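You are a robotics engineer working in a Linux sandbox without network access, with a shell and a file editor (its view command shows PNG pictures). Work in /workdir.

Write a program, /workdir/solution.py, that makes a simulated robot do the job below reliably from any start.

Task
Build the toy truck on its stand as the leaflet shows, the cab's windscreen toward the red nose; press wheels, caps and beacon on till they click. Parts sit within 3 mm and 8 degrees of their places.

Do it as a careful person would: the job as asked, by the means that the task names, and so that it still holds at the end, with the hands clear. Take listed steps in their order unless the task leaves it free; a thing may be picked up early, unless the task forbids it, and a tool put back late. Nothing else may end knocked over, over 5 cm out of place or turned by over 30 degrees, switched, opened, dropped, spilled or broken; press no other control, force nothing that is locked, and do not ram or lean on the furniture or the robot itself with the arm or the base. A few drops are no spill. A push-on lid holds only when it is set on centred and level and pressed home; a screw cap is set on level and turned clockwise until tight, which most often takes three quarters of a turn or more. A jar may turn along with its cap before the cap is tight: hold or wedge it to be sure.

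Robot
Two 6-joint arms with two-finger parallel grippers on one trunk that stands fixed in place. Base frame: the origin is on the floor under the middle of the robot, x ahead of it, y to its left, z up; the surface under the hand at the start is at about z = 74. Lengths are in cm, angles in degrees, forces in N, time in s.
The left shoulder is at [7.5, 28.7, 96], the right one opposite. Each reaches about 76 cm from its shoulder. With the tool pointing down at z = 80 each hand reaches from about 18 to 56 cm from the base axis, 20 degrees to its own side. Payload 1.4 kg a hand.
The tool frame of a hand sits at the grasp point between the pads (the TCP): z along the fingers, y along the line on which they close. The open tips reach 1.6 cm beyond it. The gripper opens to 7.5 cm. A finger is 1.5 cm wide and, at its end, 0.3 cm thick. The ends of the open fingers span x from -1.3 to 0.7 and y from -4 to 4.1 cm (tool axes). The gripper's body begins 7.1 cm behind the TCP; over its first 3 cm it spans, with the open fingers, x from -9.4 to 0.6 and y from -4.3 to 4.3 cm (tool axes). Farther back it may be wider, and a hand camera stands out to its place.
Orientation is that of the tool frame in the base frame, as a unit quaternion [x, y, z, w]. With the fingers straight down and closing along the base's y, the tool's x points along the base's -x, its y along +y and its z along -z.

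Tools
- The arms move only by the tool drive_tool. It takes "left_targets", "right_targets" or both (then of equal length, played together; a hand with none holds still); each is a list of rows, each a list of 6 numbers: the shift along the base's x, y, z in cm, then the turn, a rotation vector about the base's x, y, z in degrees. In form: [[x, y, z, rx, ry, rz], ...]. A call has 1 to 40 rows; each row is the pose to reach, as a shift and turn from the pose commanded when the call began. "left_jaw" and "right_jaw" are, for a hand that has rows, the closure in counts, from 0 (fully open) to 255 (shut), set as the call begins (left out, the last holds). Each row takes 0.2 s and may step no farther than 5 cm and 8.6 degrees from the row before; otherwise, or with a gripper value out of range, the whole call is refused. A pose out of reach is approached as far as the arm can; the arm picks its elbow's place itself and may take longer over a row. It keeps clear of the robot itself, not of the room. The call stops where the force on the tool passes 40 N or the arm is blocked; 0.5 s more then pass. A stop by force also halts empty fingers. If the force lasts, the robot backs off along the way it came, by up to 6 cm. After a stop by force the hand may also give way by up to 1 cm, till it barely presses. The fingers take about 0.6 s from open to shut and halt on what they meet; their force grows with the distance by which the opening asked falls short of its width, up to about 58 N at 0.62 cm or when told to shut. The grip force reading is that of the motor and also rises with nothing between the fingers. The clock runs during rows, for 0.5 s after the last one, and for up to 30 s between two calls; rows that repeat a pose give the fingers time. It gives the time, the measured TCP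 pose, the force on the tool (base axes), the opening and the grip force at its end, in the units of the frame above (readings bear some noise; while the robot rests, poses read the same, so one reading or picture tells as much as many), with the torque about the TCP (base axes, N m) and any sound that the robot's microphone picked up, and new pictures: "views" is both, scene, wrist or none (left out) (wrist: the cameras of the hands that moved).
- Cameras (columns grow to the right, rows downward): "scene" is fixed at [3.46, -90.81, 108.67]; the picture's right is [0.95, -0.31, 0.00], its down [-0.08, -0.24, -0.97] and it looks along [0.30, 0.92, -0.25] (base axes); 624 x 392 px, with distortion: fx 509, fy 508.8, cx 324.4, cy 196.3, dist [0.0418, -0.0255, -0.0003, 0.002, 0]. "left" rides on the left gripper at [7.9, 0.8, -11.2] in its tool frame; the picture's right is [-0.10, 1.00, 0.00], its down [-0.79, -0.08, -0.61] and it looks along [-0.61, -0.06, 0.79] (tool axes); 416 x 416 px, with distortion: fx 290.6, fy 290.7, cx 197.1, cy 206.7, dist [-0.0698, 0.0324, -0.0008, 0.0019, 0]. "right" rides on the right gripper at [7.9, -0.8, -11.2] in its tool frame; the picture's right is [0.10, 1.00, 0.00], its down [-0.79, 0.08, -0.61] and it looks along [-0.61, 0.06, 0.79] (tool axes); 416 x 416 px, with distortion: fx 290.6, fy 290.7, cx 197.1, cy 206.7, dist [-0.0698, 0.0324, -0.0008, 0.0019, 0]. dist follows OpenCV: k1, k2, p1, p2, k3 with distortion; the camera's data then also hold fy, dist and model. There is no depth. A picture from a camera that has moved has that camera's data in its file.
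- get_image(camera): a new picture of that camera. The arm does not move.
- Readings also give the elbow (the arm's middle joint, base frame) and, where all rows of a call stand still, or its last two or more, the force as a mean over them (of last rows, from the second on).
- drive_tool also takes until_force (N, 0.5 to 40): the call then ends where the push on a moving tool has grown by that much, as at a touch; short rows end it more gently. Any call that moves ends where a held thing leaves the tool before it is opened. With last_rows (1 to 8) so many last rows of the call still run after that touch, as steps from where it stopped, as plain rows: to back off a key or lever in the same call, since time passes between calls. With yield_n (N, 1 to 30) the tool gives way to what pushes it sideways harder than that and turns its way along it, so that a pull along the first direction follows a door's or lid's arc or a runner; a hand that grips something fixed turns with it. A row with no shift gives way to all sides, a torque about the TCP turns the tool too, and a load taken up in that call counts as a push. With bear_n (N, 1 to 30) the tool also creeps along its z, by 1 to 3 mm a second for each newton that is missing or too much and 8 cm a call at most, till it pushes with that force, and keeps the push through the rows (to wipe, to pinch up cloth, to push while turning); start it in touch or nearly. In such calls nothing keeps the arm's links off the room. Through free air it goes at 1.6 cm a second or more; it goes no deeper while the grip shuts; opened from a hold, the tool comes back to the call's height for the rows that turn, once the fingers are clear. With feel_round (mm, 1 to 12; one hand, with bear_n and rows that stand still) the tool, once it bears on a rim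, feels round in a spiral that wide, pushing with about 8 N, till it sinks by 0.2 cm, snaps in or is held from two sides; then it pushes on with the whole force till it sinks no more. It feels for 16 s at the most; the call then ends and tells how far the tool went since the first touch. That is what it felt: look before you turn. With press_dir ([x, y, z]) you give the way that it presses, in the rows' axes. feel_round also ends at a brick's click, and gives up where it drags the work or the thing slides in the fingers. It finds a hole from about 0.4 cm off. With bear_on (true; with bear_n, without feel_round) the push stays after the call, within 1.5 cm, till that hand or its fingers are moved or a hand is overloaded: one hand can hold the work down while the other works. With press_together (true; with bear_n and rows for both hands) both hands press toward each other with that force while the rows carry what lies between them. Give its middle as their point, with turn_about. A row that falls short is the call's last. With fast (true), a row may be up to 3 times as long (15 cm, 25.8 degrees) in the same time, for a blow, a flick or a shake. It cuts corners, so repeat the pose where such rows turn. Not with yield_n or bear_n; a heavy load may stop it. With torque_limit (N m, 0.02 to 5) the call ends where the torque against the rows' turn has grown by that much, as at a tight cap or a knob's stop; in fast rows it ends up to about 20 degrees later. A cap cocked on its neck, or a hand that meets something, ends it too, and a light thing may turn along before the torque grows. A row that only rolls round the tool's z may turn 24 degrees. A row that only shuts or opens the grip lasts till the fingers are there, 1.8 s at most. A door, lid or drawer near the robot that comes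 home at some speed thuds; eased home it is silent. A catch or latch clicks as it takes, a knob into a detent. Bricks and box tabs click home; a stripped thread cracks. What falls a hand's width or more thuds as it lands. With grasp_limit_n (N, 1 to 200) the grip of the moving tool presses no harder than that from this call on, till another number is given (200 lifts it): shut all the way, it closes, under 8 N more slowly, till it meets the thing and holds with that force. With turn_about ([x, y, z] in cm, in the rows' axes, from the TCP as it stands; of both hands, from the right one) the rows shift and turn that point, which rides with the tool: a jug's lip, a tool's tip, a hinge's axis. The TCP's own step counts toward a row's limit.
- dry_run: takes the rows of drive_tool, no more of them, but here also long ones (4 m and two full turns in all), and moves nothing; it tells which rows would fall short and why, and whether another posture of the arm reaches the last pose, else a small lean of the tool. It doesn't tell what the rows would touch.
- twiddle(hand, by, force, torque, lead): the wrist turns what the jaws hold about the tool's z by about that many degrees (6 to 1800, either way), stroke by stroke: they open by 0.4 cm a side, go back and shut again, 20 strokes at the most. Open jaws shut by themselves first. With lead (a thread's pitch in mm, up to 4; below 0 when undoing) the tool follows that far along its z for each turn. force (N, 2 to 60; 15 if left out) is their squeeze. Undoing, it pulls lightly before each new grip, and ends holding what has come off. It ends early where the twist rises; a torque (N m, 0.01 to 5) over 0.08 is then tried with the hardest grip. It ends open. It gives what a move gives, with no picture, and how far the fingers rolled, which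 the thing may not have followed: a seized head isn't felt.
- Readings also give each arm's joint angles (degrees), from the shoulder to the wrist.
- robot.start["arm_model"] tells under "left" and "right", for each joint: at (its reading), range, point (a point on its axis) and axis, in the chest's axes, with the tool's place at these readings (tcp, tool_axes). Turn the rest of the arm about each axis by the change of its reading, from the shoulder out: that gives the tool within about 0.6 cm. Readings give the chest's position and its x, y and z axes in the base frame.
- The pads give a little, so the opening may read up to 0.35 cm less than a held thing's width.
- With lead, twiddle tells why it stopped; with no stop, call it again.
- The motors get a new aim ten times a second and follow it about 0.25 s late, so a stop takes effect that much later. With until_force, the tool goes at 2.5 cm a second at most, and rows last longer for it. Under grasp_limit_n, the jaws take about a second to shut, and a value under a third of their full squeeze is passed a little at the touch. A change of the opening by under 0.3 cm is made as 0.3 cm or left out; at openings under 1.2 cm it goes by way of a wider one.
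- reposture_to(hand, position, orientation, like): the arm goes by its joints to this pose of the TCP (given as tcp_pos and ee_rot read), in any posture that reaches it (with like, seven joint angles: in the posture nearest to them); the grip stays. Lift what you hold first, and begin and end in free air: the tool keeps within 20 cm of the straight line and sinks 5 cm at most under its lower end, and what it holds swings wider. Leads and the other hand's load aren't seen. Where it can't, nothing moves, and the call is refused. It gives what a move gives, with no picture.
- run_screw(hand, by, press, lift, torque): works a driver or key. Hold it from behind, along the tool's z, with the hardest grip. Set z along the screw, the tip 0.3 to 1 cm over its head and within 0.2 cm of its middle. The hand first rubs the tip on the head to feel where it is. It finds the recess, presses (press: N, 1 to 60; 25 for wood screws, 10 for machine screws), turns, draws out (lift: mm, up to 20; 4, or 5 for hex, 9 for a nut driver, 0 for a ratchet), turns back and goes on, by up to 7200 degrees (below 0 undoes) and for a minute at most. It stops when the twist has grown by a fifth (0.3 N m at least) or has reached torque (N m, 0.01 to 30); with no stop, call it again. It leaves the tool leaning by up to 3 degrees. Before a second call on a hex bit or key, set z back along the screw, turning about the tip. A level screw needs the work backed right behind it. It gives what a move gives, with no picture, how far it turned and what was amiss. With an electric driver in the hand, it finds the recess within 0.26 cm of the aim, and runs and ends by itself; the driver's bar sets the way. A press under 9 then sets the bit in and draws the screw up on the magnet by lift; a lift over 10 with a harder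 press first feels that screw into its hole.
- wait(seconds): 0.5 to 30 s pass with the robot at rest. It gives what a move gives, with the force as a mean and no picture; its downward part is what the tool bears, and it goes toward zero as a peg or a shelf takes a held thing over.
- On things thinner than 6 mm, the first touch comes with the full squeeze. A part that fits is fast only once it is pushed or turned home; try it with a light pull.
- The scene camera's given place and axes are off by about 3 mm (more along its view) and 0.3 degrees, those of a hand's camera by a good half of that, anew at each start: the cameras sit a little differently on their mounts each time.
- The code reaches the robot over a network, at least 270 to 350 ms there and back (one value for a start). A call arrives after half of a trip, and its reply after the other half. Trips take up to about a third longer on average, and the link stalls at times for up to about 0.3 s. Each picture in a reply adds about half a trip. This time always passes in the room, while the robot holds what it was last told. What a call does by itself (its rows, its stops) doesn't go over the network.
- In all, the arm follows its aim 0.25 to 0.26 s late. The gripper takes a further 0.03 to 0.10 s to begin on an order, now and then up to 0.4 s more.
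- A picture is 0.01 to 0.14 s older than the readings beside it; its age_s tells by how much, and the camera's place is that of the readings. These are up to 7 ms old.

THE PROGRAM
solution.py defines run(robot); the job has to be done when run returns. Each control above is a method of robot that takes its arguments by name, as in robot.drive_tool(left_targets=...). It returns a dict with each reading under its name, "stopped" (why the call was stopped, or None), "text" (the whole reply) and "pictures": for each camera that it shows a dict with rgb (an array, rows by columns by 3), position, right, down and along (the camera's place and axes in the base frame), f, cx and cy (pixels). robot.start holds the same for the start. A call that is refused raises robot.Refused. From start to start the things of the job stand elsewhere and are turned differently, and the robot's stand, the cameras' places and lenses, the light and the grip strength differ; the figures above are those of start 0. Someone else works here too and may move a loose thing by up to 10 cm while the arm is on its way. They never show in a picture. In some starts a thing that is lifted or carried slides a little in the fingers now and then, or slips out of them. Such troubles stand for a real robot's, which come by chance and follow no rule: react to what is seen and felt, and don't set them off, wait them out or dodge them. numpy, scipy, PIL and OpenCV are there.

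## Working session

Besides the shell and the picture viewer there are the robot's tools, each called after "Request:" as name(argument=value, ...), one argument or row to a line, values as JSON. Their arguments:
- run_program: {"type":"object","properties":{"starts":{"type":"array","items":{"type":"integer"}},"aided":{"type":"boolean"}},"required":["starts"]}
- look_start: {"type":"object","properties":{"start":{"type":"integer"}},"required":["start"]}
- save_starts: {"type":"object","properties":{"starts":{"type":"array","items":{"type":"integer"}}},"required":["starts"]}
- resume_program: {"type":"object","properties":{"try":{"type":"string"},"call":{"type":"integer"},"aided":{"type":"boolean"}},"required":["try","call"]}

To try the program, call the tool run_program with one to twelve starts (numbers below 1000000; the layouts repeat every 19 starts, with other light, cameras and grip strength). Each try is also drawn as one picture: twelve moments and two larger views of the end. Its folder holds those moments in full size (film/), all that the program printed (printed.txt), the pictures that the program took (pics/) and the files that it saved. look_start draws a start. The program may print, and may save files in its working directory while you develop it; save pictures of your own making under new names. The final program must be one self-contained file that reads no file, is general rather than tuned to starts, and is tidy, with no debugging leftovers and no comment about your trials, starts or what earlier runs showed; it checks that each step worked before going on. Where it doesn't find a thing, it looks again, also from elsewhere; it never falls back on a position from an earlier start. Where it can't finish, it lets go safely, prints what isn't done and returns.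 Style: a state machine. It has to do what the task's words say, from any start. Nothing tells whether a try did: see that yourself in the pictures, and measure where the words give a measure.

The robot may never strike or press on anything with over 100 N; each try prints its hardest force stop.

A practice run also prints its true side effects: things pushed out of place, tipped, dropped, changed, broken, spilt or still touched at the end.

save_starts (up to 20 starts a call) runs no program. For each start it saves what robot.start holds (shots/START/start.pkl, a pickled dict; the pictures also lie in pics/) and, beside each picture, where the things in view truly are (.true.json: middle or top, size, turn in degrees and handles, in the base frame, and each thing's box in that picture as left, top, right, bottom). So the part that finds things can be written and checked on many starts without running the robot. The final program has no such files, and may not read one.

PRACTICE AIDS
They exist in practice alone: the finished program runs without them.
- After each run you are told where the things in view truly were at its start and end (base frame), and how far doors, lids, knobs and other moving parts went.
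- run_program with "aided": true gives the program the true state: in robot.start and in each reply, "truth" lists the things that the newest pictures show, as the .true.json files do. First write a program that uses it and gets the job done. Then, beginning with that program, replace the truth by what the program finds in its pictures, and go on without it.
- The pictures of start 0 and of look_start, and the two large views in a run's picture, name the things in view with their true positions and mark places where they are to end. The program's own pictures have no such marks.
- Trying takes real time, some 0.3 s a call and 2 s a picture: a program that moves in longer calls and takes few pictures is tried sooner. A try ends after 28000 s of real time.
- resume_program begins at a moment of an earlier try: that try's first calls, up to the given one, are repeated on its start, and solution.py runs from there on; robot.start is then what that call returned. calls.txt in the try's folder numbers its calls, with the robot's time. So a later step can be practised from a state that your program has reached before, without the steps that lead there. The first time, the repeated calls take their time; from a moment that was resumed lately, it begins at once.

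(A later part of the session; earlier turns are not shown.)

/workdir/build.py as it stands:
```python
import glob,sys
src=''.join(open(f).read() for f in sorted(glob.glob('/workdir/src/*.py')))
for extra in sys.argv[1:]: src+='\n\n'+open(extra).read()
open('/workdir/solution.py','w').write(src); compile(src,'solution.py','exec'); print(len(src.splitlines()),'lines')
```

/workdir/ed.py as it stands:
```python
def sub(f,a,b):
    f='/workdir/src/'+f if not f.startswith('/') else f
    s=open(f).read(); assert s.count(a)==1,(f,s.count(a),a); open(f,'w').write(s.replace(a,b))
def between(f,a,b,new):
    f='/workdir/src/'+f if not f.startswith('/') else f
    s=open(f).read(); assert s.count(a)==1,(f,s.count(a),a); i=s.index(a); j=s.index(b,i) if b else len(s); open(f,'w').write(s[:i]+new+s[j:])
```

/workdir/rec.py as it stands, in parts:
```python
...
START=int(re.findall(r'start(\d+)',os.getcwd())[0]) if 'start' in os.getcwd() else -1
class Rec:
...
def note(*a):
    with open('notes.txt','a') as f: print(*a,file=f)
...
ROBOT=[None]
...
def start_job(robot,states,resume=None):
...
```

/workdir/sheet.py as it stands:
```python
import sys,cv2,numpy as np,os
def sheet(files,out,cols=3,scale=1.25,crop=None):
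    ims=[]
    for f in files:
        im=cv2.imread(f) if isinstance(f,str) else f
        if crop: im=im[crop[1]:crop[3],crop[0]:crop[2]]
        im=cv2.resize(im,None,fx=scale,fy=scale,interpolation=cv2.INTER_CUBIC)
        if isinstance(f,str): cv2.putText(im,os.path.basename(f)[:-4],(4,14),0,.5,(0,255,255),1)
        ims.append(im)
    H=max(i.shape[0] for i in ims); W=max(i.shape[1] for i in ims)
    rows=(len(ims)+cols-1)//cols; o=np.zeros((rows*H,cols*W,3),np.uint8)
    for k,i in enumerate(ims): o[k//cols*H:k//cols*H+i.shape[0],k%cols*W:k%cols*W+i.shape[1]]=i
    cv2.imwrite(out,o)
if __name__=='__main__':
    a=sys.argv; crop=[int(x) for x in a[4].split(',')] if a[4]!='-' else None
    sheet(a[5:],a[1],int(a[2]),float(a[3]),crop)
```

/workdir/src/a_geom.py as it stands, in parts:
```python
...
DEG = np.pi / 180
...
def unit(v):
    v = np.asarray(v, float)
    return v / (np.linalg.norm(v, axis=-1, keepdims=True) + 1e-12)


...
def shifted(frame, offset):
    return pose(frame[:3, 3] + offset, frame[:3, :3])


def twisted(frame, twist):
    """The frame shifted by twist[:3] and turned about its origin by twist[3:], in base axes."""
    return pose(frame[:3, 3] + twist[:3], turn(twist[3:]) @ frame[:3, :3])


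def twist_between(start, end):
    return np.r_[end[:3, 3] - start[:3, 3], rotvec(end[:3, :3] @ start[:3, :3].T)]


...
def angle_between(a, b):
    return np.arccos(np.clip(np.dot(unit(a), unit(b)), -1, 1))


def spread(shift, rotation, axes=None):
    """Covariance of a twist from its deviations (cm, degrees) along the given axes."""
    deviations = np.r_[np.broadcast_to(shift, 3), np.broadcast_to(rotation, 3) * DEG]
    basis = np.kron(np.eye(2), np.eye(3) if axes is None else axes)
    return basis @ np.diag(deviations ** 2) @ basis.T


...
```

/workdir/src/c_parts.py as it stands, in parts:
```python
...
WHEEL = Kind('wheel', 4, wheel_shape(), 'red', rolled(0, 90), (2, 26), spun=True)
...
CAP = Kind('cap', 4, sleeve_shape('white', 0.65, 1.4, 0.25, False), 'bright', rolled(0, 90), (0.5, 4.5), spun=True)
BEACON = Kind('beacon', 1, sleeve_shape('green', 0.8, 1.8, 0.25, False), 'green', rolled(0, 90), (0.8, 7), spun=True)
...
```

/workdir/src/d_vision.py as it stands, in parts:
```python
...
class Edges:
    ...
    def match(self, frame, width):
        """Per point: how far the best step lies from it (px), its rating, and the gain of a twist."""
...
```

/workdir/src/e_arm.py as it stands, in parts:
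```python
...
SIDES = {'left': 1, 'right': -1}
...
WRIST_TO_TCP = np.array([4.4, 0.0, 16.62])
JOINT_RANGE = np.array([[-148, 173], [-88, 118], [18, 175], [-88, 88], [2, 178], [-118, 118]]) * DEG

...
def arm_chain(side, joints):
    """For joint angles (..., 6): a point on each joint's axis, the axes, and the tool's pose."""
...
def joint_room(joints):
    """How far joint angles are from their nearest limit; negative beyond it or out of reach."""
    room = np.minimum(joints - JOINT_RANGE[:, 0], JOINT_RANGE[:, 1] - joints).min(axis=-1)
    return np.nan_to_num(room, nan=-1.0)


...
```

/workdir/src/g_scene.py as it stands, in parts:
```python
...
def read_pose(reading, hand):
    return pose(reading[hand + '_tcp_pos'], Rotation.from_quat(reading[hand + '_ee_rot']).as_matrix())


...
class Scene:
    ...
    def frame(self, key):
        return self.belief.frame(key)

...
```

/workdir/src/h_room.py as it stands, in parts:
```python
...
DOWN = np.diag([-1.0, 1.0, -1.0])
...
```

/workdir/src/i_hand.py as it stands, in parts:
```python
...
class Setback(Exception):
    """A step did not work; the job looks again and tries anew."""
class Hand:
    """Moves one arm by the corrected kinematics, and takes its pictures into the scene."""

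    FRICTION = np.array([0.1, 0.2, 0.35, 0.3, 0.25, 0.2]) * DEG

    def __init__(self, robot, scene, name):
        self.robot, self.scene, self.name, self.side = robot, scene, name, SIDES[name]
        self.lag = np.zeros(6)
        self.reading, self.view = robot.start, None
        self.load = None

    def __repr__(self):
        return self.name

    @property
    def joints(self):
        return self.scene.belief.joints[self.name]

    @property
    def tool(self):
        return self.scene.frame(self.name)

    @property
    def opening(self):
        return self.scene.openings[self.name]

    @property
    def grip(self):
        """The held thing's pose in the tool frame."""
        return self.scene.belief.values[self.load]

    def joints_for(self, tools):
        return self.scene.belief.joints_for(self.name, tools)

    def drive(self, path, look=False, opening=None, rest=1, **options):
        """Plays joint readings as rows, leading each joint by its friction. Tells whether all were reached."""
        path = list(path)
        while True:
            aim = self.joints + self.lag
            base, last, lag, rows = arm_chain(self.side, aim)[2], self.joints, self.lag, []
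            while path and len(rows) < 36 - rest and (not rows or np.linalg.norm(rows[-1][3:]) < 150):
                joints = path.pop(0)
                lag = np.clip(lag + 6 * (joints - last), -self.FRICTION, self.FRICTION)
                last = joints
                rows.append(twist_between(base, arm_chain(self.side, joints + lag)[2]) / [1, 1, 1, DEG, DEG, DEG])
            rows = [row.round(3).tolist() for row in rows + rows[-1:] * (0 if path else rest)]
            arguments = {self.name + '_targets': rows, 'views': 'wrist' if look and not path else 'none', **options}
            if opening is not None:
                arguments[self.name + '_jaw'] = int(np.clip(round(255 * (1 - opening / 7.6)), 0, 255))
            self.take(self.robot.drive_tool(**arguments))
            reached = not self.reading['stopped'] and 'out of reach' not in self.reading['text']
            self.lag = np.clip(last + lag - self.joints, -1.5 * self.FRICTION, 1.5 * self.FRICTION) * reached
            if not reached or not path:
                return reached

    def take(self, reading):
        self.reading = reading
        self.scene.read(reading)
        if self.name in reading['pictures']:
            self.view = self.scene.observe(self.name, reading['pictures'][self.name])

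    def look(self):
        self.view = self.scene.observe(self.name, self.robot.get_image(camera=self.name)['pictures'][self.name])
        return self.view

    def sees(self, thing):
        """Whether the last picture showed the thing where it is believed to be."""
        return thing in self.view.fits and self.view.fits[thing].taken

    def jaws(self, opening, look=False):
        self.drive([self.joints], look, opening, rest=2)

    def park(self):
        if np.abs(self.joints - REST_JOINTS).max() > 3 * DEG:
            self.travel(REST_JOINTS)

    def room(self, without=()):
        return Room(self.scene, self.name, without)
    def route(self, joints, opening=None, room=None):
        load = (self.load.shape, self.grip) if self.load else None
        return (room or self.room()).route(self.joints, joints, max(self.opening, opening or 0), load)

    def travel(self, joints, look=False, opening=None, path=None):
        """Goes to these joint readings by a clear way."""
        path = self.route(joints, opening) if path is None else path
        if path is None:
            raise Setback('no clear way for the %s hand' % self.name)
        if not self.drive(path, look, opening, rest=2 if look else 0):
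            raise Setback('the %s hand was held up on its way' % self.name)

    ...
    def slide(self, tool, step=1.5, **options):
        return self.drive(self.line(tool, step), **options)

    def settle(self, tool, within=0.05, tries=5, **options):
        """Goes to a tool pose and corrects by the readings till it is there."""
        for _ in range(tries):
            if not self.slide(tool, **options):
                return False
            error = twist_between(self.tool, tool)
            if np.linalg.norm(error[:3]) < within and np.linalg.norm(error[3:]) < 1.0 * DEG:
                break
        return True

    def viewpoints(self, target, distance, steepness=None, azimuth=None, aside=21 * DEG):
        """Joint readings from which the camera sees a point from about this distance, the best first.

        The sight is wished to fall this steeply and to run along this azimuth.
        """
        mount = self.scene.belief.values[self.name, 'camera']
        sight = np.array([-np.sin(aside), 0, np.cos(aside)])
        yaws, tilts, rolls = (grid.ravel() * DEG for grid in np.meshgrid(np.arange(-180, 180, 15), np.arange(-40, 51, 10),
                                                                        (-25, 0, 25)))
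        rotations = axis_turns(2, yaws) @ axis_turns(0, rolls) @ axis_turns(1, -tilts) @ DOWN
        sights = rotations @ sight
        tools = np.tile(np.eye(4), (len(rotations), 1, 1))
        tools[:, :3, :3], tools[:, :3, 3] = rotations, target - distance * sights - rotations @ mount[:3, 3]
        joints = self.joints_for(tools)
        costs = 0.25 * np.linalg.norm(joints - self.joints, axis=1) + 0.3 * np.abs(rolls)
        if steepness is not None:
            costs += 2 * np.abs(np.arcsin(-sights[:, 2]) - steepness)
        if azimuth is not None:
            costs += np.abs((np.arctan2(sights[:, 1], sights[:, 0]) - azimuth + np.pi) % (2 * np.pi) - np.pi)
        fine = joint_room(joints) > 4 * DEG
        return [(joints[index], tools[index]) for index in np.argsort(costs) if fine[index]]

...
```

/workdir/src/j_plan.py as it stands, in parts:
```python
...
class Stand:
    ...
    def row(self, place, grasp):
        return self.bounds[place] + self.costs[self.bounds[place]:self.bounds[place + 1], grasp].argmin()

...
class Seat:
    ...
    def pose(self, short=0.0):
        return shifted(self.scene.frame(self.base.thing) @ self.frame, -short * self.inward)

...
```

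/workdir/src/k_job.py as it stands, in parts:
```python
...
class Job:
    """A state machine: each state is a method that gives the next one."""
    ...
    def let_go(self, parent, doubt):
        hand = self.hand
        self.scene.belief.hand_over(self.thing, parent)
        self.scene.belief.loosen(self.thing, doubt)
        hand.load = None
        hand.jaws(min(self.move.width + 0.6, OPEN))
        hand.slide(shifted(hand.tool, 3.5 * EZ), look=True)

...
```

```bash
cd /workdir; cat src/k_job.py; cat replay.py dev.py
```

```text
# ---------------------------------------------------------------- the job

class Job:
    """A state machine: each state is a method that gives the next one."""

    SURVEY = [(13, -15), (15, 3), (31, 6), (29, -14), (44, -13), (44, 5)]

    def __init__(self, robot):
        self.scene = Scene(robot.start)
        self.hands = {name: Hand(robot, self.scene, name) for name in SIDES}
        self.steps = []
        self.seats = self.thing = self.move = self.hand = None
        for hand in self.hands.values():
            hand.take(robot.start)
            self.scene.check_fingers(hand.view)

    def run(self, state):
        while state:
            state = state()

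    def use(self, name):
        """Makes one hand the working one and parks the other."""
        self.hand = self.hands[name]
        for hand in self.hands.values():
            if hand is not self.hand:
                hand.park()
        return self.hand

    def nearer(self, point):
        """The hand to look at a point with: the working one, unless the point is far on the other side."""
        side = self.hand.side * (1 if self.hand.side * point[1] > -8 else -1)
        return self.use('left' if side > 0 else 'right')

    def glance(self, point, distance, steepness, azimuth, kinds=LOOSE_KINDS):
        view = self.hand.look_at(point, distance, steepness * DEG, azimuth * DEG)
        if view:
            self.scene.check_fingers(view)
            if not self.scene.leaflet:
                self.scene.find_leaflet(view)
            self.scene.discover(view, kinds)
        return view

    def find_chassis(self):
        for name, point in (('right', (45, -3)), ('left', (50, 3)), ('right', (38, -10)), ('left', (40, 8))):
            view = self.use(name).look_at(np.r_[point, CHASSIS_LEVEL], 36, 68 * DEG, 0)
            if view and self.scene.find_chassis(view):
                self.steps = leaflet_steps(self.scene)
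                return self.survey
        return None

    def survey(self):
        """Each hand looks at the chassis from several sides, which calibrates it, and then over its half of the table."""
        scene = self.scene
        for name in ('right', 'left'):
            side = self.use(name).side
            for distance, steepness, azimuth in ((28, 68, -20), (22, 50, -60), (22, 45, 10), (20, 70, -90)):
                self.glance(scene.frame(scene.chassis)[:3, 3], distance, steepness, side * azimuth, [])
            self.glance(apply(scene.frame(scene.chassis), (0, -14, 0)), 26, 75, 0)
            for along, across in self.SURVEY:
                self.glance(apply(scene.frame(scene.mat), (-side * along, across, 0)), 27, 72, 0)
        for deck in scene.of_kind(DECK):
            scene.deck_rests = inverse(scene.frame(scene.chassis)) @ scene.frame(deck)
        return self.choose

    def choose(self):
        self.seats = next(filter(None, ([seat for seat in step if not seat.thing] for step in self.steps)), None)
        if not self.seats:
            return None
        loose = [thing for thing in self.scene.of_kind(self.seats[0].kind) if not thing.fitted]
        if not loose:
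            print('none left', self.seats[0].kind)
            return None
        self.thing = max(loose, key=lambda thing: thing.quality + 0.1 * min(thing.sightings, 3))
        return self.study

    def study(self):
        """Looks closely at the part till two pictures agree on it."""
        scene, thing = self.scene, self.thing
        point = scene.frame(thing)[:3, 3]
        hand = self.nearer(point)
        outward = np.arctan2(point[1] - hand.side * SHOULDER[1], point[0] - SHOULDER[0]) / DEG
        for azimuth in (-40, 40, -90, 90):
            view = self.glance(scene.frame(thing)[:3, 3], 20, 62, outward + azimuth)
            if thing not in scene.things:
                return self.choose
            if view and scene.review(view, thing):
                thing.sure = True
                return self.plan
        scene.forget(thing)
        return self.choose

    def plan(self):
        self.move = Planner(self.scene, self.thing, self.seats).plan()
        if not self.move:
            raise Setback('no way to take the %s' % self.thing)
        return self.pick

    def pick(self):
        scene, thing, move = self.scene, self.thing, self.move
        grasp = inverse(scene.frame(thing)) @ move.source @ move.grasp
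        hand = self.use(move.hand)
        hand.travel(hand.joints_for(shifted(scene.frame(thing) @ grasp, 3.5 * EZ)), look=True, opening=move.opening)
        if not hand.sees(thing):
            raise Setback('the %s is not where it was' % thing)
        hand.slide(shifted(scene.frame(thing) @ grasp, 1.2 * EZ), look=True, rest=2)
        hand.settle(scene.frame(thing) @ grasp, within=0.08, tries=3)
        hand.jaws(0)
        if not -0.45 < hand.opening - move.width < 0.2:
            raise Setback('the fingers missed the %s' % thing)
        scene.grasp(hand.name, thing, grasp[:3, 1])
        hand.load = thing
        hand.look()
        hand.slide(shifted(hand.tool, 3.5 * EZ))
        return self.bring if move.seat else self.put_down

    def aim(self, frame):
        """The tool's pose at which the held part has this pose; a round one may spin to suit the planned grasp."""
        grip = self.hand.grip
        if self.thing.kind.spun:
            planned = inverse(self.move.grasp)
            grip = pose(grip[:3, 3], swing(planned[:3, 2], grip[:3, 2]) @ planned[:3, :3])
        return frame @ inverse(grip)

    def let_go(self, parent, doubt):
        hand = self.hand
        self.scene.belief.hand_over(self.thing, parent)
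        self.scene.belief.loosen(self.thing, doubt)
        hand.load = None
        hand.jaws(min(self.move.width + 0.6, OPEN))
        hand.slide(shifted(hand.tool, 3.5 * EZ), look=True)

    def put_down(self):
        hand, target = self.hand, self.move.target
        hand.travel(hand.joints_for(self.aim(shifted(target, 1.5 * EZ))), look=True)
        hand.settle(self.aim(target), within=0.08, tries=3)
        self.let_go(None, spread(0.2, 10))
        if self.thing in self.scene.things and self.scene.review(hand.view, self.thing):
            return self.plan
        return self.study

    def bring(self):
        """Carries the part to the mouth of its seat and lines it up by sight."""
        hand, seat = self.hand, self.move.seat
        self.spin = inverse(seat.pose(seat.short)) @ self.move.target
        hand.travel(hand.joints_for(self.aim(shifted(seat.pose(seat.stroke + 0.4) @ self.spin, 2 * EZ))), look=True)
        hand.slide(self.aim(seat.pose(seat.stroke + 0.4) @ self.spin), look=True, rest=2)
        for _ in range(3):
            hand.settle(self.aim(seat.pose(seat.stroke + 0.25) @ self.spin), within=0.04)
            hand.look()
            error = twist_between(hand.tool, self.aim(seat.pose(seat.stroke + 0.25) @ self.spin))
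            if np.linalg.norm(np.cross(error[:3], seat.inward)) < 0.05:
                break
        return self.insert
from dev import *
def records(f):
    f=open(f,'rb'); out=[]
    try:
        while 1: out.append(pickle.load(f))
    except EOFError: return out
def loadlog(d,pics=True):
    log=records(d+'/log.pkl')
    if len(log)==1: log=log[0]
    for n,kw,r in log:
        for p in r['pictures'].values():
            if pics: p['rgb']=cv2.imdecode(p['rgb'],1)
    return log
def brief(v): return ' '.join('%s:%.2f/%d/%.0f'%(str(k)[:3],x.quality,x.support,x.surprise) for k,x in v.fits.items() if x.expected>8)
NAMES={'drive motor':'motor','bottle cap wheel':'wheel','spacer':'spacer','post cap':'cap','truck cab':'cab','battery pack':'battery','truck deck':'deck','beacon':'beacon'}
def truth(s):
    out={}
    for f in glob.glob(f'/workdir/shots/{s%19}/pics/*.true.json'):
        for t in json.load(open(f))['things']:
            if t['name'] in NAMES: out[(NAMES[t['name']],tuple(t['centre']))]=t
    return [(k[0],np.array(k[1]),t) for k,t in out.items()]
def tile(v,t,frame,text,S=150):
    c=v.project(apply(frame,t.shape.middle)); r=max(16,1.5*v.lens.f*t.shape.radius/np.linalg.norm(frame[:3,3]-v.camera[:3,3]))
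    sc=S/(2*r); M=np.array([[sc,0,S/2-sc*c[0]],[0,sc,S/2-sc*c[1]]])
    im=cv2.warpAffine(v.rgb.clip(0,255).astype(np.uint8)[:,:,::-1].copy(),M,(S,S),flags=cv2.INTER_CUBIC)
    e=Edges(v,t.shape,frame,0)
    if len(e.points):
        for p in e.pixels: cv2.circle(im,tuple(np.round((p*sc+M[:,2])*16).astype(int)),6,(255,0,255),-1,cv2.LINE_AA,4)
    for k,l in enumerate(text.split('|')): cv2.putText(im,l,(2,10+k*(S-14)),0,.36,(0,255,255),1)
    return im
import json,pickle,glob,os,sys
SRC=sorted(glob.glob('/workdir/src/*.py'))
for _f in SRC: exec(compile(open(_f).read(),_f,'exec'))
np.set_printoptions(precision=3,suppress=True,linewidth=200)
def loadpic(png):
    p=json.load(open(png[:-4]+'.json')); p['rgb']=cv2.imread(png)[:,:,::-1].copy(); return p
def campose(p):
    R=np.array([p['right'],p['down'],p['along']],float).T; u,_,v=np.linalg.svd(R); return pose(p['position'],u@v)
_L={}
def loadview(png):
    p=loadpic(png); key=(os.path.dirname(png),png.split('_')[-1])
    if key not in _L: _L[key]=Lens(p)
    v=View(_L[key],p,campose(p)); v.name=os.path.basename(png); v.given=campose(p); return v
def draw(view,items,scale=2,crop=None,others=(),text=None):
    im=cv2.resize(view.rgb.clip(0,255).astype(np.uint8)[:,:,::-1],None,fx=scale,fy=scale,interpolation=cv2.INTER_CUBIC)
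    for shape,frame in items:
        e=Edges(view,shape,frame,3,others)
        if not len(e.points): continue
        g,r,_=e.match(frame,0.8)
        for p,rr in zip(e.pixels,r):
            q=tuple(np.round(((p+.5)*scale-.5)*16).astype(int)); cv2.circle(im,q,12,(255,255,0) if rr>.3 else (255,0,255),-1,cv2.LINE_AA,4)
    if crop is not None: im=im[max(0,int(crop[1]*scale)):int(crop[3]*scale),max(0,int(crop[0]*scale)):int(crop[2]*scale)].copy()
    cv2.putText(im,text or getattr(view,'name',''),(4,14),0,.5,(0,255,255),1)
    return im
from sheet import sheet
```

View /workdir/start0/pics/000_scene.png

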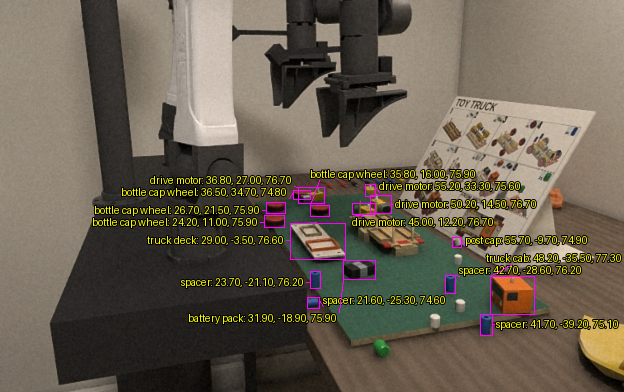

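```bash
cd /workdir; cat t18.py; ls runs runs/007_start12; tail -40 runs/007_start12/notes.txt | cut -c1-260; tail -5 runs/007_start12/calls.txt | cut -c1-300; cat sheet.py
```

```text
from replay import *
np.set_printoptions(precision=2,suppress=True,linewidth=200,sign=' ')
log=loadlog(sys.argv[1],False); h='left'; s=1
cmd=read_pose(log[0][2],h); cmd[:3,:3]=DOWN; qc0=arm_joints(s,cmd); qm0=qc0
for i,(n,kw,r) in enumerate(log):
    if h+'_targets' not in kw: continue
    row=np.array(kw[h+'_targets'][-1])*[1,1,1,DEG,DEG,DEG]; cmd=twisted(cmd,row)
    M=read_pose(r,h); qc,qm=arm_joints(s,cmd),arm_joints(s,M)
    if int(sys.argv[2])<=i<=int(sys.argv[3]): print('%3d n%2d'%(i,len(kw[h+'_targets'])),'dcmd',((qc-qc0)/DEG).clip(-9,9),'dmeas',((qm-qm0)/DEG).clip(-9,9),'c-m',(qc-qm)/DEG,(cmd-M)[:3,3])
    qc0,qm0=qc,qm
print(log[50][2]['text'])
runs:
002_start7
003_start0
004_start0
005_start0
006_start0
006_start13
006_start9
007_start0
007_start12

runs/007_start12:
calls.txt
ck
film
film.png
log.pkl
notes.txt
pics
printed.txt
seen.pkl
solution.py
  at mouth off [ 0.1  -0.13  0.92] ang [-0.2 -0.1 -0.2] F [-1.6 -0.7 -1. ] w 1.79 snd []
  cmd 0.60 off [ 0.03 -0.09  0.75] ang [-0.4 -0.  -0.3] F [ 1.3  1.3 -0.3] w 1.79 snd []
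  cmd 0.30 off [ 0.06 -0.16  0.51] ang [-0.4 -0.  -0.3] F [-3.79 -4.51  0.3 ] w 1.79 snd []
  cmd 0.00 off [ 0.17 -0.12  0.44] ang [-0.2 -0.4 -0.3] F [2.29 2.41 3.1 ] w 1.79 snd []
  #109 l mat:0.83/51/1 cha:0.63/102/0 mot:0.43/39/0 mot:0.48/28/0 lea:0.92/25/0 dec:0.39/4/0!
  end off [ 0.17 -0.11  0.67] ang [-0.2 -0.4 -0.3] F [-3.09 -3.71 -0.8 ] w 1.79 snd []
  #111 l mat:0.86/55/1 cha:0.63/107/0 mot:0.49/48/0 mot:0.44/47/22 lea:0.89/29/0 dec:0.54/11/1 cap:0.51/13/0
  free off [-0.08  0.03  0.3 ] ang [ 0.3 -3.   0.9] F [ 0.7  0.3 -1. ] w 2.40 snd []
choose @111 motor left
study @111 motor left
  #112 l mat:0.98/16/0 cha:0.66/165/2 mot:0.59/45/0 mot:0.22/10/2! lea:0.62/18/3 mot:0.59/56/11
  #113 l mat:0.91/13/0 cha:0.62/46/1 lea:0.54/10/1 mot:0.50/47/10
  #114 l mat:0.71/18/0 cha:0.64/51/1 lea:0.76/25/6 dec:0.75/73/3 mot:0.32/32/3! whe:0.74/18/1
  #116 l mat:0.97/20/1 lea:0.86/14/17 mot:0.62/60/9 whe:0.15/1/2!
choose @116 motor left
study @116 motor left
  #117 l mat:0.76/21/2 lea:0.50/5/1! mot:0.60/81/10 whe:0.27/3/0! whe:0.73/29/0
  #118 l mat:0.82/32/5 mot:0.66/72/5 whe:0.69/28/2 whe:0.51/13/1
plan @118 motor left
  move left w 6.3 cost 2.3 z [-0.03 -0.56 -0.83] [ 0.82 -0.   -0.57] from [31.97 31.56 74.83] to [45.55  0.34 78.2 ] seat
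pick @118 motor left
  #119 l mat:0.84/21/3 mot:0.72/78/1 whe:0.61/20/2
  #120 l mat:0.83/19/3 mot:0.68/71/2 whe:0.43/6/0
  #125 l mat:0.76/14/7 mot:0.72/79/2 whe:0.42/5/1!
bring @126 motor left
  #127 l mat:0.64/8/0 cha:0.60/127/1 mot:0.58/31/1 mot:0.32/20/41! mot:0.59/58/2 lea:0.08/2/2!
  #128 l mat:0.54/5/0! cha:0.53/52/4 mot:0.63/31/1 mot:0.04/1/6! mot:0.42/39/0 lea:0.15/3/2! dec:0.29/15/2!
  #134 l mat:0.48/4/0! cha:0.55/57/1 mot:0.63/30/0 mot:0.05/2/7! mot:0.46/45/1 lea:0.11/2/1! dec:0.49/22/5
  #140 l mat:0.49/4/0! cha:0.56/46/5 mot:0.65/31/1 mot:0.06/2/8! mot:0.39/37/1! lea:0.09/2/1! dec:0.35/17/1!
  #146 l mat:0.47/4/0! cha:0.55/57/2 mot:0.64/32/0 mot:0.06/2/8! mot:0.45/42/0 lea:0.12/2/2! dec:0.55/26/2
insert @146 motor left
  at mouth off [ 0.09 -0.04  0.92] ang [-0.2  0.2 -0.1] F [-2.8  -0.51 -1.  ] w 6.19 snd []
  cmd 0.60 off [ 0.07 -0.03  0.73] ang [-0.3  0.3 -0. ] F [-2.39 -2.11  0.5 ] w 6.19 snd []
  cmd 0.30 off [ 0.07 -0.04  0.5 ] ang [-0.3  0.4  0. ] F [-1.1 -0.4 -0.2] w 6.19 snd []
  cmd 0.00 off [0.13 0.3  0.39] ang [ 0.4 -0.2  0.3] F [-0.8 -1.2  1. ] w 6.19 snd []
  #151 l mat:0.59/5/0! cha:0.53/52/3 mot:0.51/26/0 mot:0.04/2/0! mot:0.32/21/0! lea:0.11/2/2! dec:0.24/12/4!
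  end off [0.18 0.12 0.49] ang [ 0.1 -0.1 -0. ] F [ 1.5  1.2 -1.6] w 6.19 snd []
  #153 l mat:0.60/7/0 cha:0.58/79/2 mot:0.57/29/0 mot:0.34/22/33! mot:0.56/58/11 lea:0.06/1/2!
  free off [0.15 0.17 0.19] ang [-0.6 -4.2  1.3] F [-0.6  1.1 -2.1] w 6.78 snd []
choose @153 motor left
149 304.0 s drive_tool
150 305.2 s drive_tool
151 305.5 s get_image
152 307.3 s drive_tool
153 309.0 s drive_tool
import sys,cv2,numpy as np,os
def sheet(files,out,cols=3,scale=1.25,crop=None):
    ims=[]
    for f in files:
        im=cv2.imread(f) if isinstance(f,str) else f
        if crop: im=im[crop[1]:crop[3],crop[0]:crop[2]]
        im=cv2.resize(im,None,fx=scale,fy=scale,interpolation=cv2.INTER_CUBIC)
        if isinstance(f,str): cv2.putText(im,os.path.basename(f)[:-4],(4,14),0,.5,(0,255,255),1)
        ims.append(im)
    H=max(i.shape[0] for i in ims); W=max(i.shape[1] for i in ims)
    rows=(len(ims)+cols-1)//cols; o=np.zeros((rows*H,cols*W,3),np.uint8)
    for k,i in enumerate(ims): o[k//cols*H:k//cols*H+i.shape[0],k%cols*W:k%cols*W+i.shape[1]]=i
    cv2.imwrite(out,o)
if __name__=='__main__':
    a=sys.argv; crop=[int(x) for x in a[4].split(',')] if a[4]!='-' else None
    sheet(a[5:],a[1],int(a[2]),float(a[3]),crop)
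```

```bash
cd /workdir; cat > e3.py <<'EOF'
def run(robot):
    r=Rec(robot); h='right'; st={'cmd':read_pose(r.start,h)}; st['cmd'][:3,:3]=DOWN
    def go(rows,tag='',**kw):
        rows=[list(map(float,x))+[0]*(6-len(x)) for x in rows]
        rd=r.drive_tool(right_targets=rows,views='none',**kw)
        st['cmd']=twisted(st['cmd'],np.array(rows[-1])*[1,1,1,DEG,DEG,DEG]); M=read_pose(rd,h); e=twist_between(M,st['cmd'])
        note('%-10s t%.1f'%(tag,rd['clock']),'pos',M[:3,3],'c-m',e[:3],(e[3:]/DEG).round(1),'F',np.array(rd[h+'_ft_force']),rd['stopped'] or '')
        return rd
    def to(p,n=8,**kw):
        d=np.array(p)-st['cmd'][:3,3]; return go([d*(k+1)/n for k in range(n)],'to',**kw)
    to([38,-22,80],right_jaw=255)
    for n in (1,1,1,1,1,4,4,4,4,10,10,10): go([[0,0,0]]*n,'rest%d'%n)
    for k in range(3):
        rd=r.wait(seconds=1); note('wait',read_pose(rd,h)[:3,3])
    for ax in range(3):
        for sg in (1,1,1,1,-1,-1,-1,-1): go([np.eye(3)[ax]*sg*0.06]*2,'xyz'[ax]+'%+d'%sg)
    to([38,-22,77.3],4)
    for k in range(9): go([[0,0,-0.3]]*3,'press')
    to([38,-22,78],4)
    rd=go([[0,0,-0.3*k] for k in range(1,12)],'until',until_force=6); note(rd['text'])
    go([[0,0,0]]*3,'rest'); go([[0,0,1.5]]*3,'up')
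    st['cmd']=read_pose(r.last,h)
    rd=go([[0,0,0]]*12,'bear',bear_n=8); note(rd['text'])
    go([[0,0,0]]*3,'rest'); go([[0,0,1.0]]*3,'up')
    st['cmd']=read_pose(r.last,h)
    rd=go([[0,0,0]]*5,'feel',bear_n=10,feel_round=2); note(rd['text'])
    go([[0,0,0]]*3,'rest'); go([[0,0,1.0]]*3,'up')
EOF
python3 build.py rec.py e3.py
```

```text
2116 lines
```

Request:
run_program(
  starts=[0],
)

```text
start 0: the program ran to its end; ended at 105 s after 60 calls; force stops 0; side effects: none; picture: runs/008_start0/film.png
truly, at the start (base frame, cm): drive motor middle [36.8, 27.0, 76.7], turned -163.0 degrees; drive motor middle [45.0, 12.2, 76.7], turned 100.0 degrees; drive motor middle [55.2, 33.3, 75.6], turned 73.0 degrees; drive motor middle [50.2, 14.5, 76.7], turned -85.0 degrees; spacer middle [21.6, -25.3, 74.6], turned 93.0 degrees; spacer middle [23.7, -21.1, 76.2], turned 123.0 degrees; spacer middle [41.7, -39.2, 75.1], turned 164.0 degrees; spacer middle [42.7, -28.6, 76.2], turned -95.0 degrees; truck deck middle [29.0, -3.5, 76.6], turned -91.0 degrees; truck cab middle [48.2, -35.5, 77.3], turned 166.0 degrees; battery pack middle [31.9, -18.9, 75.9], turned 12.0 degrees; bottle cap wheel middle [26.7, 21.5, 75.9], turned -105.0 degrees; bottle cap wheel middle [24.2, 11.0, 75.9], turned 102.0 degrees; bottle cap wheel middle [36.5, 34.7, 74.8], turned -60.0 degrees; bottle cap wheel middle [35.8, 16.0, 75.9], turned -90.0 degrees; post cap middle [55.7, -9.7, 74.9], turned 34.0 degrees
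truly, at the end (base frame, cm): drive motor middle [36.8, 27.0, 76.7], turned -163.0 degrees; drive motor middle [45.0, 12.2, 76.7], turned 100.0 degrees; drive motor middle [55.2, 33.3, 75.6], turned 73.0 degrees; drive motor middle [50.2, 14.5, 76.7], turned -85.0 degrees; spacer middle [21.6, -25.3, 74.6], turned 93.0 degrees; spacer middle [23.7, -21.1, 76.2], turned 123.0 degrees; spacer middle [41.7, -39.2, 75.1], turned 164.0 degrees; spacer middle [42.7, -28.6, 76.2], turned -95.0 degrees; truck deck middle [29.0, -3.5, 76.6], turned -91.0 degrees; truck cab middle [48.2, -35.5, 77.3], turned 166.0 degrees; battery pack middle [31.9, -18.9, 75.9], turned 12.0 degrees; bottle cap wheel middle [26.7, 21.5, 75.9], turned -105.0 degrees; bottle cap wheel middle [24.2, 11.0, 75.9], turned 102.0 degrees; bottle cap wheel middle [36.5, 34.7, 74.8], turned -60.0 degrees; bottle cap wheel middle [35.8, 16.0, 75.9], turned -90.0 degrees; post cap middle [55.7, -9.7, 74.9], turned 34.0 degrees
```

```bash
cd /workdir; cut -c1-330 runs/008_start0/notes.txt | grep -v -e '^left' -e '^chest' -e 'elbow'
```

```text
to         t2.5 pos [ 37.79 -22.11  79.86] c-m [0.21 0.11 0.14] [ 0.  -0.5  0.1] F [-3.   0.1  0.4] 
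rest1      t3.4 pos [ 37.81 -22.06  79.84] c-m [0.19 0.06 0.16] [ 0.  -0.5  0.1] F [-2.5 -1.3  0.9] 
rest1      t4.5 pos [ 37.81 -22.06  79.84] c-m [0.19 0.06 0.16] [ 0.  -0.5  0.1] F [-1.7 -0.6  0.5] 
rest1      t5.4 pos [ 37.81 -22.06  79.84] c-m [0.19 0.06 0.16] [ 0.  -0.5  0.1] F [-2.  -0.2  0.3] 
rest1      t6.4 pos [ 37.82 -22.06  79.84] c-m [0.18 0.06 0.16] [ 0.  -0.5  0.1] F [-2.5  0.   0. ] 
rest1      t7.4 pos [ 37.82 -22.06  79.84] c-m [0.18 0.06 0.16] [ 0.  -0.5  0.1] F [-1.7 -1.1  1.3] 
rest4      t9.1 pos [ 37.82 -22.06  79.84] c-m [0.18 0.06 0.16] [ 0.  -0.5  0.1] F [-1.5 -0.2  1.1] 
rest4      t10.7 pos [ 37.83 -22.06  79.84] c-m [0.17 0.06 0.16] [ 0.  -0.5  0. ] F [-1.7 -0.3  0.9] 
rest4      t12.3 pos [ 37.83 -22.06  79.83] c-m [0.17 0.06 0.17] [ 0.  -0.5  0. ] F [-0.6 -0.6  0.2] 
rest4      t14.0 pos [ 37.83 -22.06  79.83] c-m [0.17 0.06 0.17] [ 0.  -0.3  0. ] F [-1.5 -0.5  0.8] 
rest10     t16.8 pos [ 37.83 -22.06  79.83] c-m [0.17 0.06 0.17] [ 0.  -0.3  0. ] F [-0.9 -0.2  1.3] 
rest10     t19.6 pos [ 37.84 -22.06  79.82] c-m [0.16 0.06 0.18] [ 0.  -0.5  0. ] F [-1.  -0.5  0.8] 
rest10     t22.5 pos [ 37.84 -22.06  79.82] c-m [0.16 0.06 0.18] [ 0.  -0.5  0. ] F [ 0.  -0.6  1. ] 
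wait [ 37.84 -22.06  79.82]
wait [ 37.84 -22.06  79.82]
wait [ 37.84 -22.06  79.81]
x+1        t29.1 pos [ 38.03 -22.02  79.87] c-m [0.03 0.02 0.13] [ 0.  -0.2  0. ] F [-1.6 -0.2  1.5] 
x+1        t30.3 pos [ 38.21 -21.94  79.81] c-m [-0.09 -0.06  0.19] [-0.1 -0.1  0. ] F [-2.3 -0.6  0.3] 
x+1        t31.5 pos [ 38.21 -21.94  79.81] c-m [-0.03 -0.06  0.19] [-0.1 -0.1  0. ] F [-2.7 -0.5  0.3] 
x+1        t32.7 pos [ 38.28 -22.    79.91] c-m [-0.04  0.    0.09] [ 0.  -0.2  0.1] F [-2.   0.  -0.1] 
x-1        t34.0 pos [ 38.28 -22.    79.92] c-m [-0.1   0.    0.08] [ 0.  -0.2  0.1] F [-1.6 -0.2 -1.2] 
x-1        t35.1 pos [ 38.27 -22.01  79.93] c-m [-0.15  0.01  0.07] [-0.1 -0.1  0.1] F [ 2.3  0.8 -0.3] 
x-1        t36.4 pos [ 38.06 -22.04  79.87] c-m [0.   0.04 0.13] [ 0.  -0.3  0. ] F [ 1.1  0.1 -1.2] 
x-1        t37.8 pos [ 38.07 -22.04  79.87] c-m [-0.07  0.04  0.13] [ 0.  -0.3  0. ] F [ 2.1  0.8 -0.3] 
y+1        t39.0 pos [ 38.06 -21.97  79.93] c-m [-0.06  0.03  0.07] [ 0.  -0.3 -0.1] F [ 1.3  1.1 -1.8] 
y+1        t40.2 pos [ 38.07 -21.97  79.94] c-m [-0.07  0.09  0.06] [ 0.  -0.3 -0.1] F [ 1.8  0.5 -0.1] 
y+1        t41.4 pos [ 38.   -21.95  79.95] c-m [0.   0.13 0.05] [ 0.  -0.3 -0.1] F [ 2.6  0.9 -1.7] 
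y+1        t42.6 pos [ 38.   -21.9   79.94] c-m [0.   0.14 0.06] [ 0.  -0.5 -0.2] F [-0.8 -0.5  0.4] 
y-1        t43.9 pos [ 38.01 -21.9   79.94] c-m [-0.01  0.08  0.06] [ 0.  -0.5 -0.2] F [-1.6 -0.2  0. ] 
y-1        t45.1 pos [ 38.02 -21.9   79.96] c-m [-0.02  0.02  0.04] [ 0.  -0.3 -0.2] F [-1.3 -0.6  0.6] 
y-1        t46.3 pos [ 38.03 -21.94  79.96] c-m [-0.03  0.    0.04] [ 0.  -0.3 -0.1] F [ 0.9 -0.3 -0.3] 
y-1        t47.5 pos [ 38.01 -22.01  79.94] c-m [-0.01  0.01  0.06] [ 0.  -0.3  0. ] F [ 2.   1.  -1.3] 
z+1        t48.7 pos [ 38.01 -22.    79.97] c-m [-0.01  0.    0.09] [ 0.  -0.3  0. ] F [ 2.3  0.2 -1.2] 
z+1        t49.9 pos [ 38.02 -22.    79.97] c-m [-0.02  0.    0.15] [ 0.  -0.3  0. ] F [ 0.9  1.1 -1.7] 
z+1        t51.1 pos [ 38.01 -22.    80.06] c-m [-0.01  0.    0.12] [ 0.  -0.3  0. ] F [ 0.8  0.  -1.8] 
z+1        t52.3 pos [ 38.   -22.    80.13] c-m [0.   0.   0.11] [ 0.  -0.3 -0.1] F [ 0.   0.8 -2.5] 
z-1        t53.5 pos [ 38.06 -21.92  80.16] c-m [-0.06 -0.08  0.02] [ 0.  -0.2 -0.2] F [-0.3 -0.4 -1.2] 
z-1        t54.8 pos [ 38.05 -21.89  80.15] c-m [-0.05 -0.11 -0.03] [ 0.  -0.3 -0.2] F [-1.3 -0.7  0.1] 
z-1        t56.0 pos [ 38.04 -21.97  80.13] c-m [-0.04 -0.03 -0.07] [ 0.  -0.3 -0.1] F [0.1 0.8 0.2] 
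z-1        t57.4 pos [ 37.93 -21.95  80.05] c-m [ 0.07 -0.05 -0.05] [ 0.  -0.5 -0.2] F [1.5 0.1 0.6] 
to         t58.9 pos [ 37.95 -22.    77.52] c-m [ 0.05  0.   -0.22] [ 0.  -0.5  0. ] F [-0.1  0.3  0.1] 
press      t60.4 pos [ 37.97 -22.01  77.16] c-m [ 0.03  0.01 -0.16] [ 0.  -0.5  0. ] F [-2.3 -0.6  1.2] 
press      t61.7 pos [ 37.98 -21.99  76.89] c-m [ 0.02 -0.01 -0.19] [ 0.  -0.3  0. ] F [0.  0.7 1.2] 
press      t63.2 pos [ 37.97 -21.99  76.7 ] c-m [ 0.03 -0.01 -0.3 ] [ 0.  -0.5 -0.1] F [-0.3  0.   4.7] 
press      t64.6 pos [ 37.95 -22.    76.63] c-m [ 0.05  0.   -0.53] [ 0.  -0.6  0. ] F [-1.7 -0.4 13.3] 
press      t66.1 pos [ 37.93 -22.02  76.59] c-m [ 0.07  0.02 -0.79] [ 0.  -0.7  0. ] F [-1.2 -0.6 19. ] 
press      t67.5 pos [ 37.88 -22.02  76.53] c-m [ 0.12  0.02 -1.03] [-0.3 -1.1  0.1] F [-0.1 -0.1 26. ] 
press      t68.9 pos [ 37.6  -22.02  76.38] c-m [ 0.4   0.02 -1.18] [-0.2 -1.5  0. ] F [ 1.4 -0.4 29.2] 
press      t70.3 pos [ 37.48 -22.06  76.15] c-m [ 0.52  0.06 -1.25] [-0.1 -2.1  0. ] F [ 0.2 -1.  29.9] 
press      t71.8 pos [ 37.43 -22.05  76.11] c-m [ 0.57  0.05 -1.51] [-0.2 -2.2  0. ] F [ 0.7 -1.1 35.1] 
to         t73.4 pos [ 38.05 -21.92  77.88] c-m [-0.05 -0.08  0.12] [-0.5 -0.5  0. ] F [ 1.7 -0.5 -1.8] 
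  #52 drive_tool stop=stopped in row 7 (right hand): the force on the tool changed by as much as was asked; the commanded pose now lies on the row's line, as far along as the tool got
until      t75.5 pos [ 38.03 -21.86  76.73] c-m [-0.03 -0.14 -2.03] [-0.3 -0.3 -0.2] F [3.3 0.2 1.8] stopped in row 7 (right hand): the force on the tool changed by as much as was asked; the commanded pose now lies on the row's line, as far along as the tool got
clock: 75.5
right_tcp_pos: [38.03, -21.86, 76.73]
right_ee_rot: [-0.002, 1.0, 0.003, -0.003]
right_ft_force: [3.3, 0.2, 1.8]
right_ft_torque: [0.02, -0.01, 0.0]
right_grip_width: 0.0
right_finger_force: 44.3
right_joint angles: [12.4, 37.5, 0.0, 106.2, 36.5, 89.5, 12.2]
right joints allow a turn about the tool's z of: [110.0, -130.0]
stopped in row 7 (right hand): the force on the tool changed by as much as was asked; the commanded pose now lies on the row's line, as far along as the tool got
rest       t77.0 pos [ 38.   -21.92  76.72] c-m [ 0.   -0.08 -2.02] [-0.3 -0.3 -0.1] F [2.8 0.6 1.7] 
up         t78.3 pos [ 37.81 -21.91  78.12] c-m [ 0.19 -0.09 -1.92] [-0.5 -0.5 -0.2] F [ 0.7  1.  -2.7] 
bear       t81.5 pos [ 37.73 -21.92  76.65] c-m [0.08 0.01 1.47] [ 0.1 -0.1 -0. ] F [ 0.7 -0.3  9.6] 
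clock: 81.5
right_tcp_pos: [37.73, -21.92, 76.65]
right_ee_rot: [-0.002, 1.0, 0.003, -0.005]
right_ft_force: [0.7, -0.3, 9.6]
right_mean force: [-0.3, -0.25, 6.46]
right_ft_torque: [0.02, -0.05, -0.01]
right_grip_width: 0.0
right_finger_force: 43.7
right_joint angles: [12.4, 37.4, 0.0, 106.7, 36.4, 89.5, 12.2]
right joints allow a turn about the tool's z of: [110.0, -130.0]
rest       t83.0 pos [ 37.73 -21.92  76.65] c-m [0.08 0.01 1.47] [ 0.1 -0.1 -0. ] F [-0.3  0.1 10.7] 
up         t84.4 pos [ 37.73 -22.    77.18] c-m [0.08 0.09 1.94] [ 0.1 -0.   0.1] F [ 1.1 -0.2 -1.2] 
feel       t102.2 pos [ 37.71 -22.02  76.65] c-m [0.02 0.02 0.53] [-0.2 -0.2  0.6] F [2.  0.  9.9] 
clock: 102.2
right_tcp_pos: [37.71, -22.02, 76.65]
right_ee_rot: [0.004, 1.0, 0.005, -0.006]
right_ft_force: [2.0, 0.0, 9.9]
right_mean force: [0.28, -0.17, 9.56]
right_ft_torque: [0.0, -0.01, 0.04]
right_grip_width: 0.0
right_finger_force: 44.4
right_joint angles: [12.1, 37.3, 0.0, 106.9, 36.3, 89.2, 12.6]
right joints allow a turn about the tool's z of: [110.0, -130.0]
the right tool went since the first touch: [-0.01, 0.0, 0.0]
rest       t103.6 pos [ 37.7  -22.02  76.65] c-m [0.03 0.02 0.53] [-0.2 -0.2  0.6] F [ 1.4  0.4 10.1] 
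up         t105.0 pos [ 37.74 -22.11  77.24] c-m [-0.01  0.11  0.94] [-0.1 -0.1  0.3] F [ 0.   0.6 -1.5] 
```

```bash
cd /workdir; cat > /tmp/p.py <<'EOF'
from ed import *
between('i_hand.py','    FRICTION = ','    def __repr__','''    LAG = np.r_[[0.35] * 3, [1.2 * DEG] * 3]
    STIFFNESS = 25.0

    def __init__(self, robot, scene, name):
        self.robot, self.scene, self.name, self.side = robot, scene, name, SIDES[name]
        self.command = read_pose(robot.start, name)
        self.reading, self.view = robot.start, None
        self.load = None

''')
between('i_hand.py','    def drive(self','    def take(','''    @property
    def force(self):
        return np.array(self.reading[self.name + '_ft_force'])

    @property
    def clicked(self):
        return 'click' in self.reading['text']

    def play(self, aims, look=False, opening=None, rest=1, touching=False, **options):
        """Plays poses of the tool, as the motors read them, as rows. Tells whether all were reached."""
        aims = list(aims)
        while True:
            rows = []
            while aims and len(rows) < 36 - rest and (not rows or np.linalg.norm(rows[-1][3:]) < 150):
                aim = aims.pop(0)
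                rows.append(twist_between(self.command, aim) / [1, 1, 1, DEG, DEG, DEG])
            rows = [row.round(3).tolist() for row in rows + rows[-1:] * (0 if aims else rest)]
            arguments = {self.name + '_targets': rows, 'views': 'wrist' if look and not aims else 'none', **options}
            if opening is not None:
                arguments[self.name + '_jaw'] = int(np.clip(round(255 * (1 - opening / 7.6)), 0, 255))
            self.take(self.robot.drive_tool(**arguments))
            reached = not self.reading['stopped'] and 'out of reach' not in self.reading['text']
            read = read_pose(self.reading, self.name)
            lag = twist_between(read, aim) * reached
            self.command = twisted(read, lag if touching else np.clip(lag, -self.LAG, self.LAG))
            if not reached or not aims:
                return reached

    def drive(self, path, *arguments, **options):
        """Goes along a path of joint readings."""
        return self.play(arm_chain(self.side, np.array(path))[2], *arguments, **options)

    def as_read(self, twist):
        """A small true motion of the tool, as the motors would read it."""
        joints = self.joints_for(twisted(self.tool, 0.02 * twist))
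        if not np.isfinite(joints).all():
            return twist
        before, after = arm_chain(self.side, np.array([self.joints_for(self.tool), joints]))[2]
        return twist_between(before, after) / 0.02

    def nudge(self, shift, rotation=(0, 0, 0), steps=1, **options):
        """Moves the commanded pose by a small amount."""
        change = self.as_read(np.r_[shift, rotation])
        return self.play([twisted(self.command, change * (k + 1) / steps) for k in range(steps)], touching=True, **options)

    def bear(self, direction, force, rows=3, **options):
        """Pushes along a direction till the tool bears with this force, and leaves it pushing."""
        direction = unit(self.as_read(np.r_[direction, 0, 0, 0])[:3])
        self.play([self.command] * rows, rest=0, bear_n=force, press_dir=direction.round(4).tolist(), **options)
        self.command = shifted(read_pose(self.reading, self.name), direction * max(-self.force @ direction, 0) / self.STIFFNESS)

    def ease(self, **options):
        """Takes the push off: the commanded pose goes back to where the tool is."""
        self.play([read_pose(self.reading, self.name)], **options)

''')
sub('i_hand.py',"        self.drive([self.joints], look, opening, rest=2)","        self.play([self.command], look, opening, rest=2, touching=True)")
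between('i_hand.py','    def settle(','    def viewpoints','''    def settle(self, tool, within=0.06, tries=4, free=None):
        """Goes to a tool pose and corrects by the readings; an error along the free direction counts less."""
        if np.linalg.norm(tool[:3, 3] - self.tool[:3, 3]) > 0.3 and not self.slide(tool):
            return False
        for _ in range(tries):
            error = twist_between(self.tool, tool)
            shift = error[:3] if free is None else error[:3] - 0.7 * free * (error[:3] @ free)
            if np.linalg.norm(shift) < within and np.linalg.norm(error[3:]) < 0.7 * DEG:
                break
            if not self.nudge(0.7 * error[:3], 0.7 * error[3:]):
                return False
        return True

''')
sub('i_hand.py','''        path = self.route(joints, opening) if path is None else path
''','''        if joint_room(joints) < -2 * DEG:
            raise Setback('the %s hand cannot reach that far' % self.name)
        path = self.route(joints, opening) if path is None else path
''')
sub('e_arm.py','[18, 175]','[24, 175]')
sub('k_job.py',"hand.settle(self.aim(seat.pose(seat.stroke + 0.25) @ self.spin), within=0.04)","hand.settle(self.aim(seat.pose(seat.stroke + 0.25) @ self.spin), within=0.05, free=seat.inward)")
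sub('k_job.py',"seat.inward)) < 0.05:","seat.inward)) < 0.07:")
EOF
PYTHONPATH=. python3 /tmp/p.py
cat > e2.py <<'EOF'
def offs(job):
    seat=job.move.seat; F=job.scene.frame(job.thing); S=seat.pose()@job.spin; B=job.scene.frame(seat.base.thing)[:3,:3]
    tw=twist_between(S,F)
    ang=angle_between(F[:3,2],S[:3,2])/DEG if job.thing.kind.spun else B.T@tw[3:]/DEG
    r=job.hand.reading; h=job.hand.name
    extra=[l for l in r['text'].split('\n') if not re.match(r'(left|right|chest|clock)',l)]
    return '#%d t%.0f off %s ang %s F %s w %.2f %s'%(ROBOT[0].n,r['clock'],B.T@tw[:3],np.round(ang,1),(B.T@np.array(r[h+'_ft_force'])).round(0),r[h+'_grip_width'],' | '.join(extra)[:230])
def insert(self):
    hand,seat=self.hand,self.move.seat
    note('  I',seat.kind,'mouth',offs(self))
    d=seat.inward; left=lambda:(seat.pose()[:3,3]-self.scene.frame(self.thing)[:3,3])@d
    press=seat.kind in (WHEEL,CAP,BEACON)
    go=left()-seat.short+0.15
    hand.nudge(d*go,steps=int(go/0.3)+1,look=press); note('  I plain',offs(self))
    if press or left()>seat.short+0.2:
        if not hand.clicked:
            hand.bear(d,20 if press else 8,feel_round=3,look=True); note('  I feel',offs(self))
    hand.ease(look=True); note('  I eased',offs(self))
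    seat.thing=self.thing; self.thing.fitted=True
    self.let_go(seat.base.thing,spread(0.1,3)); note('  I free',offs(self))
    return self.choose
Job.insert=insert
_choose=Job.choose
def choose(self):
    if not hasattr(self,'cut'):
        self.cut=True
        if START in (12,7): self.steps=[[self.steps[k][i]] for i in ((2,3,0,1) if START==12 else (0,1,2,3)) for k in (0,1)]
        else: self.steps=self.steps[2:]
    return _choose(self)
Job.choose=choose
def run(robot): start_job(robot,['survey','choose','study','plan','pick','put_down','bring','insert'])
EOF
python3 build.py rec.py e2.py
```

```text
2160 lines
```

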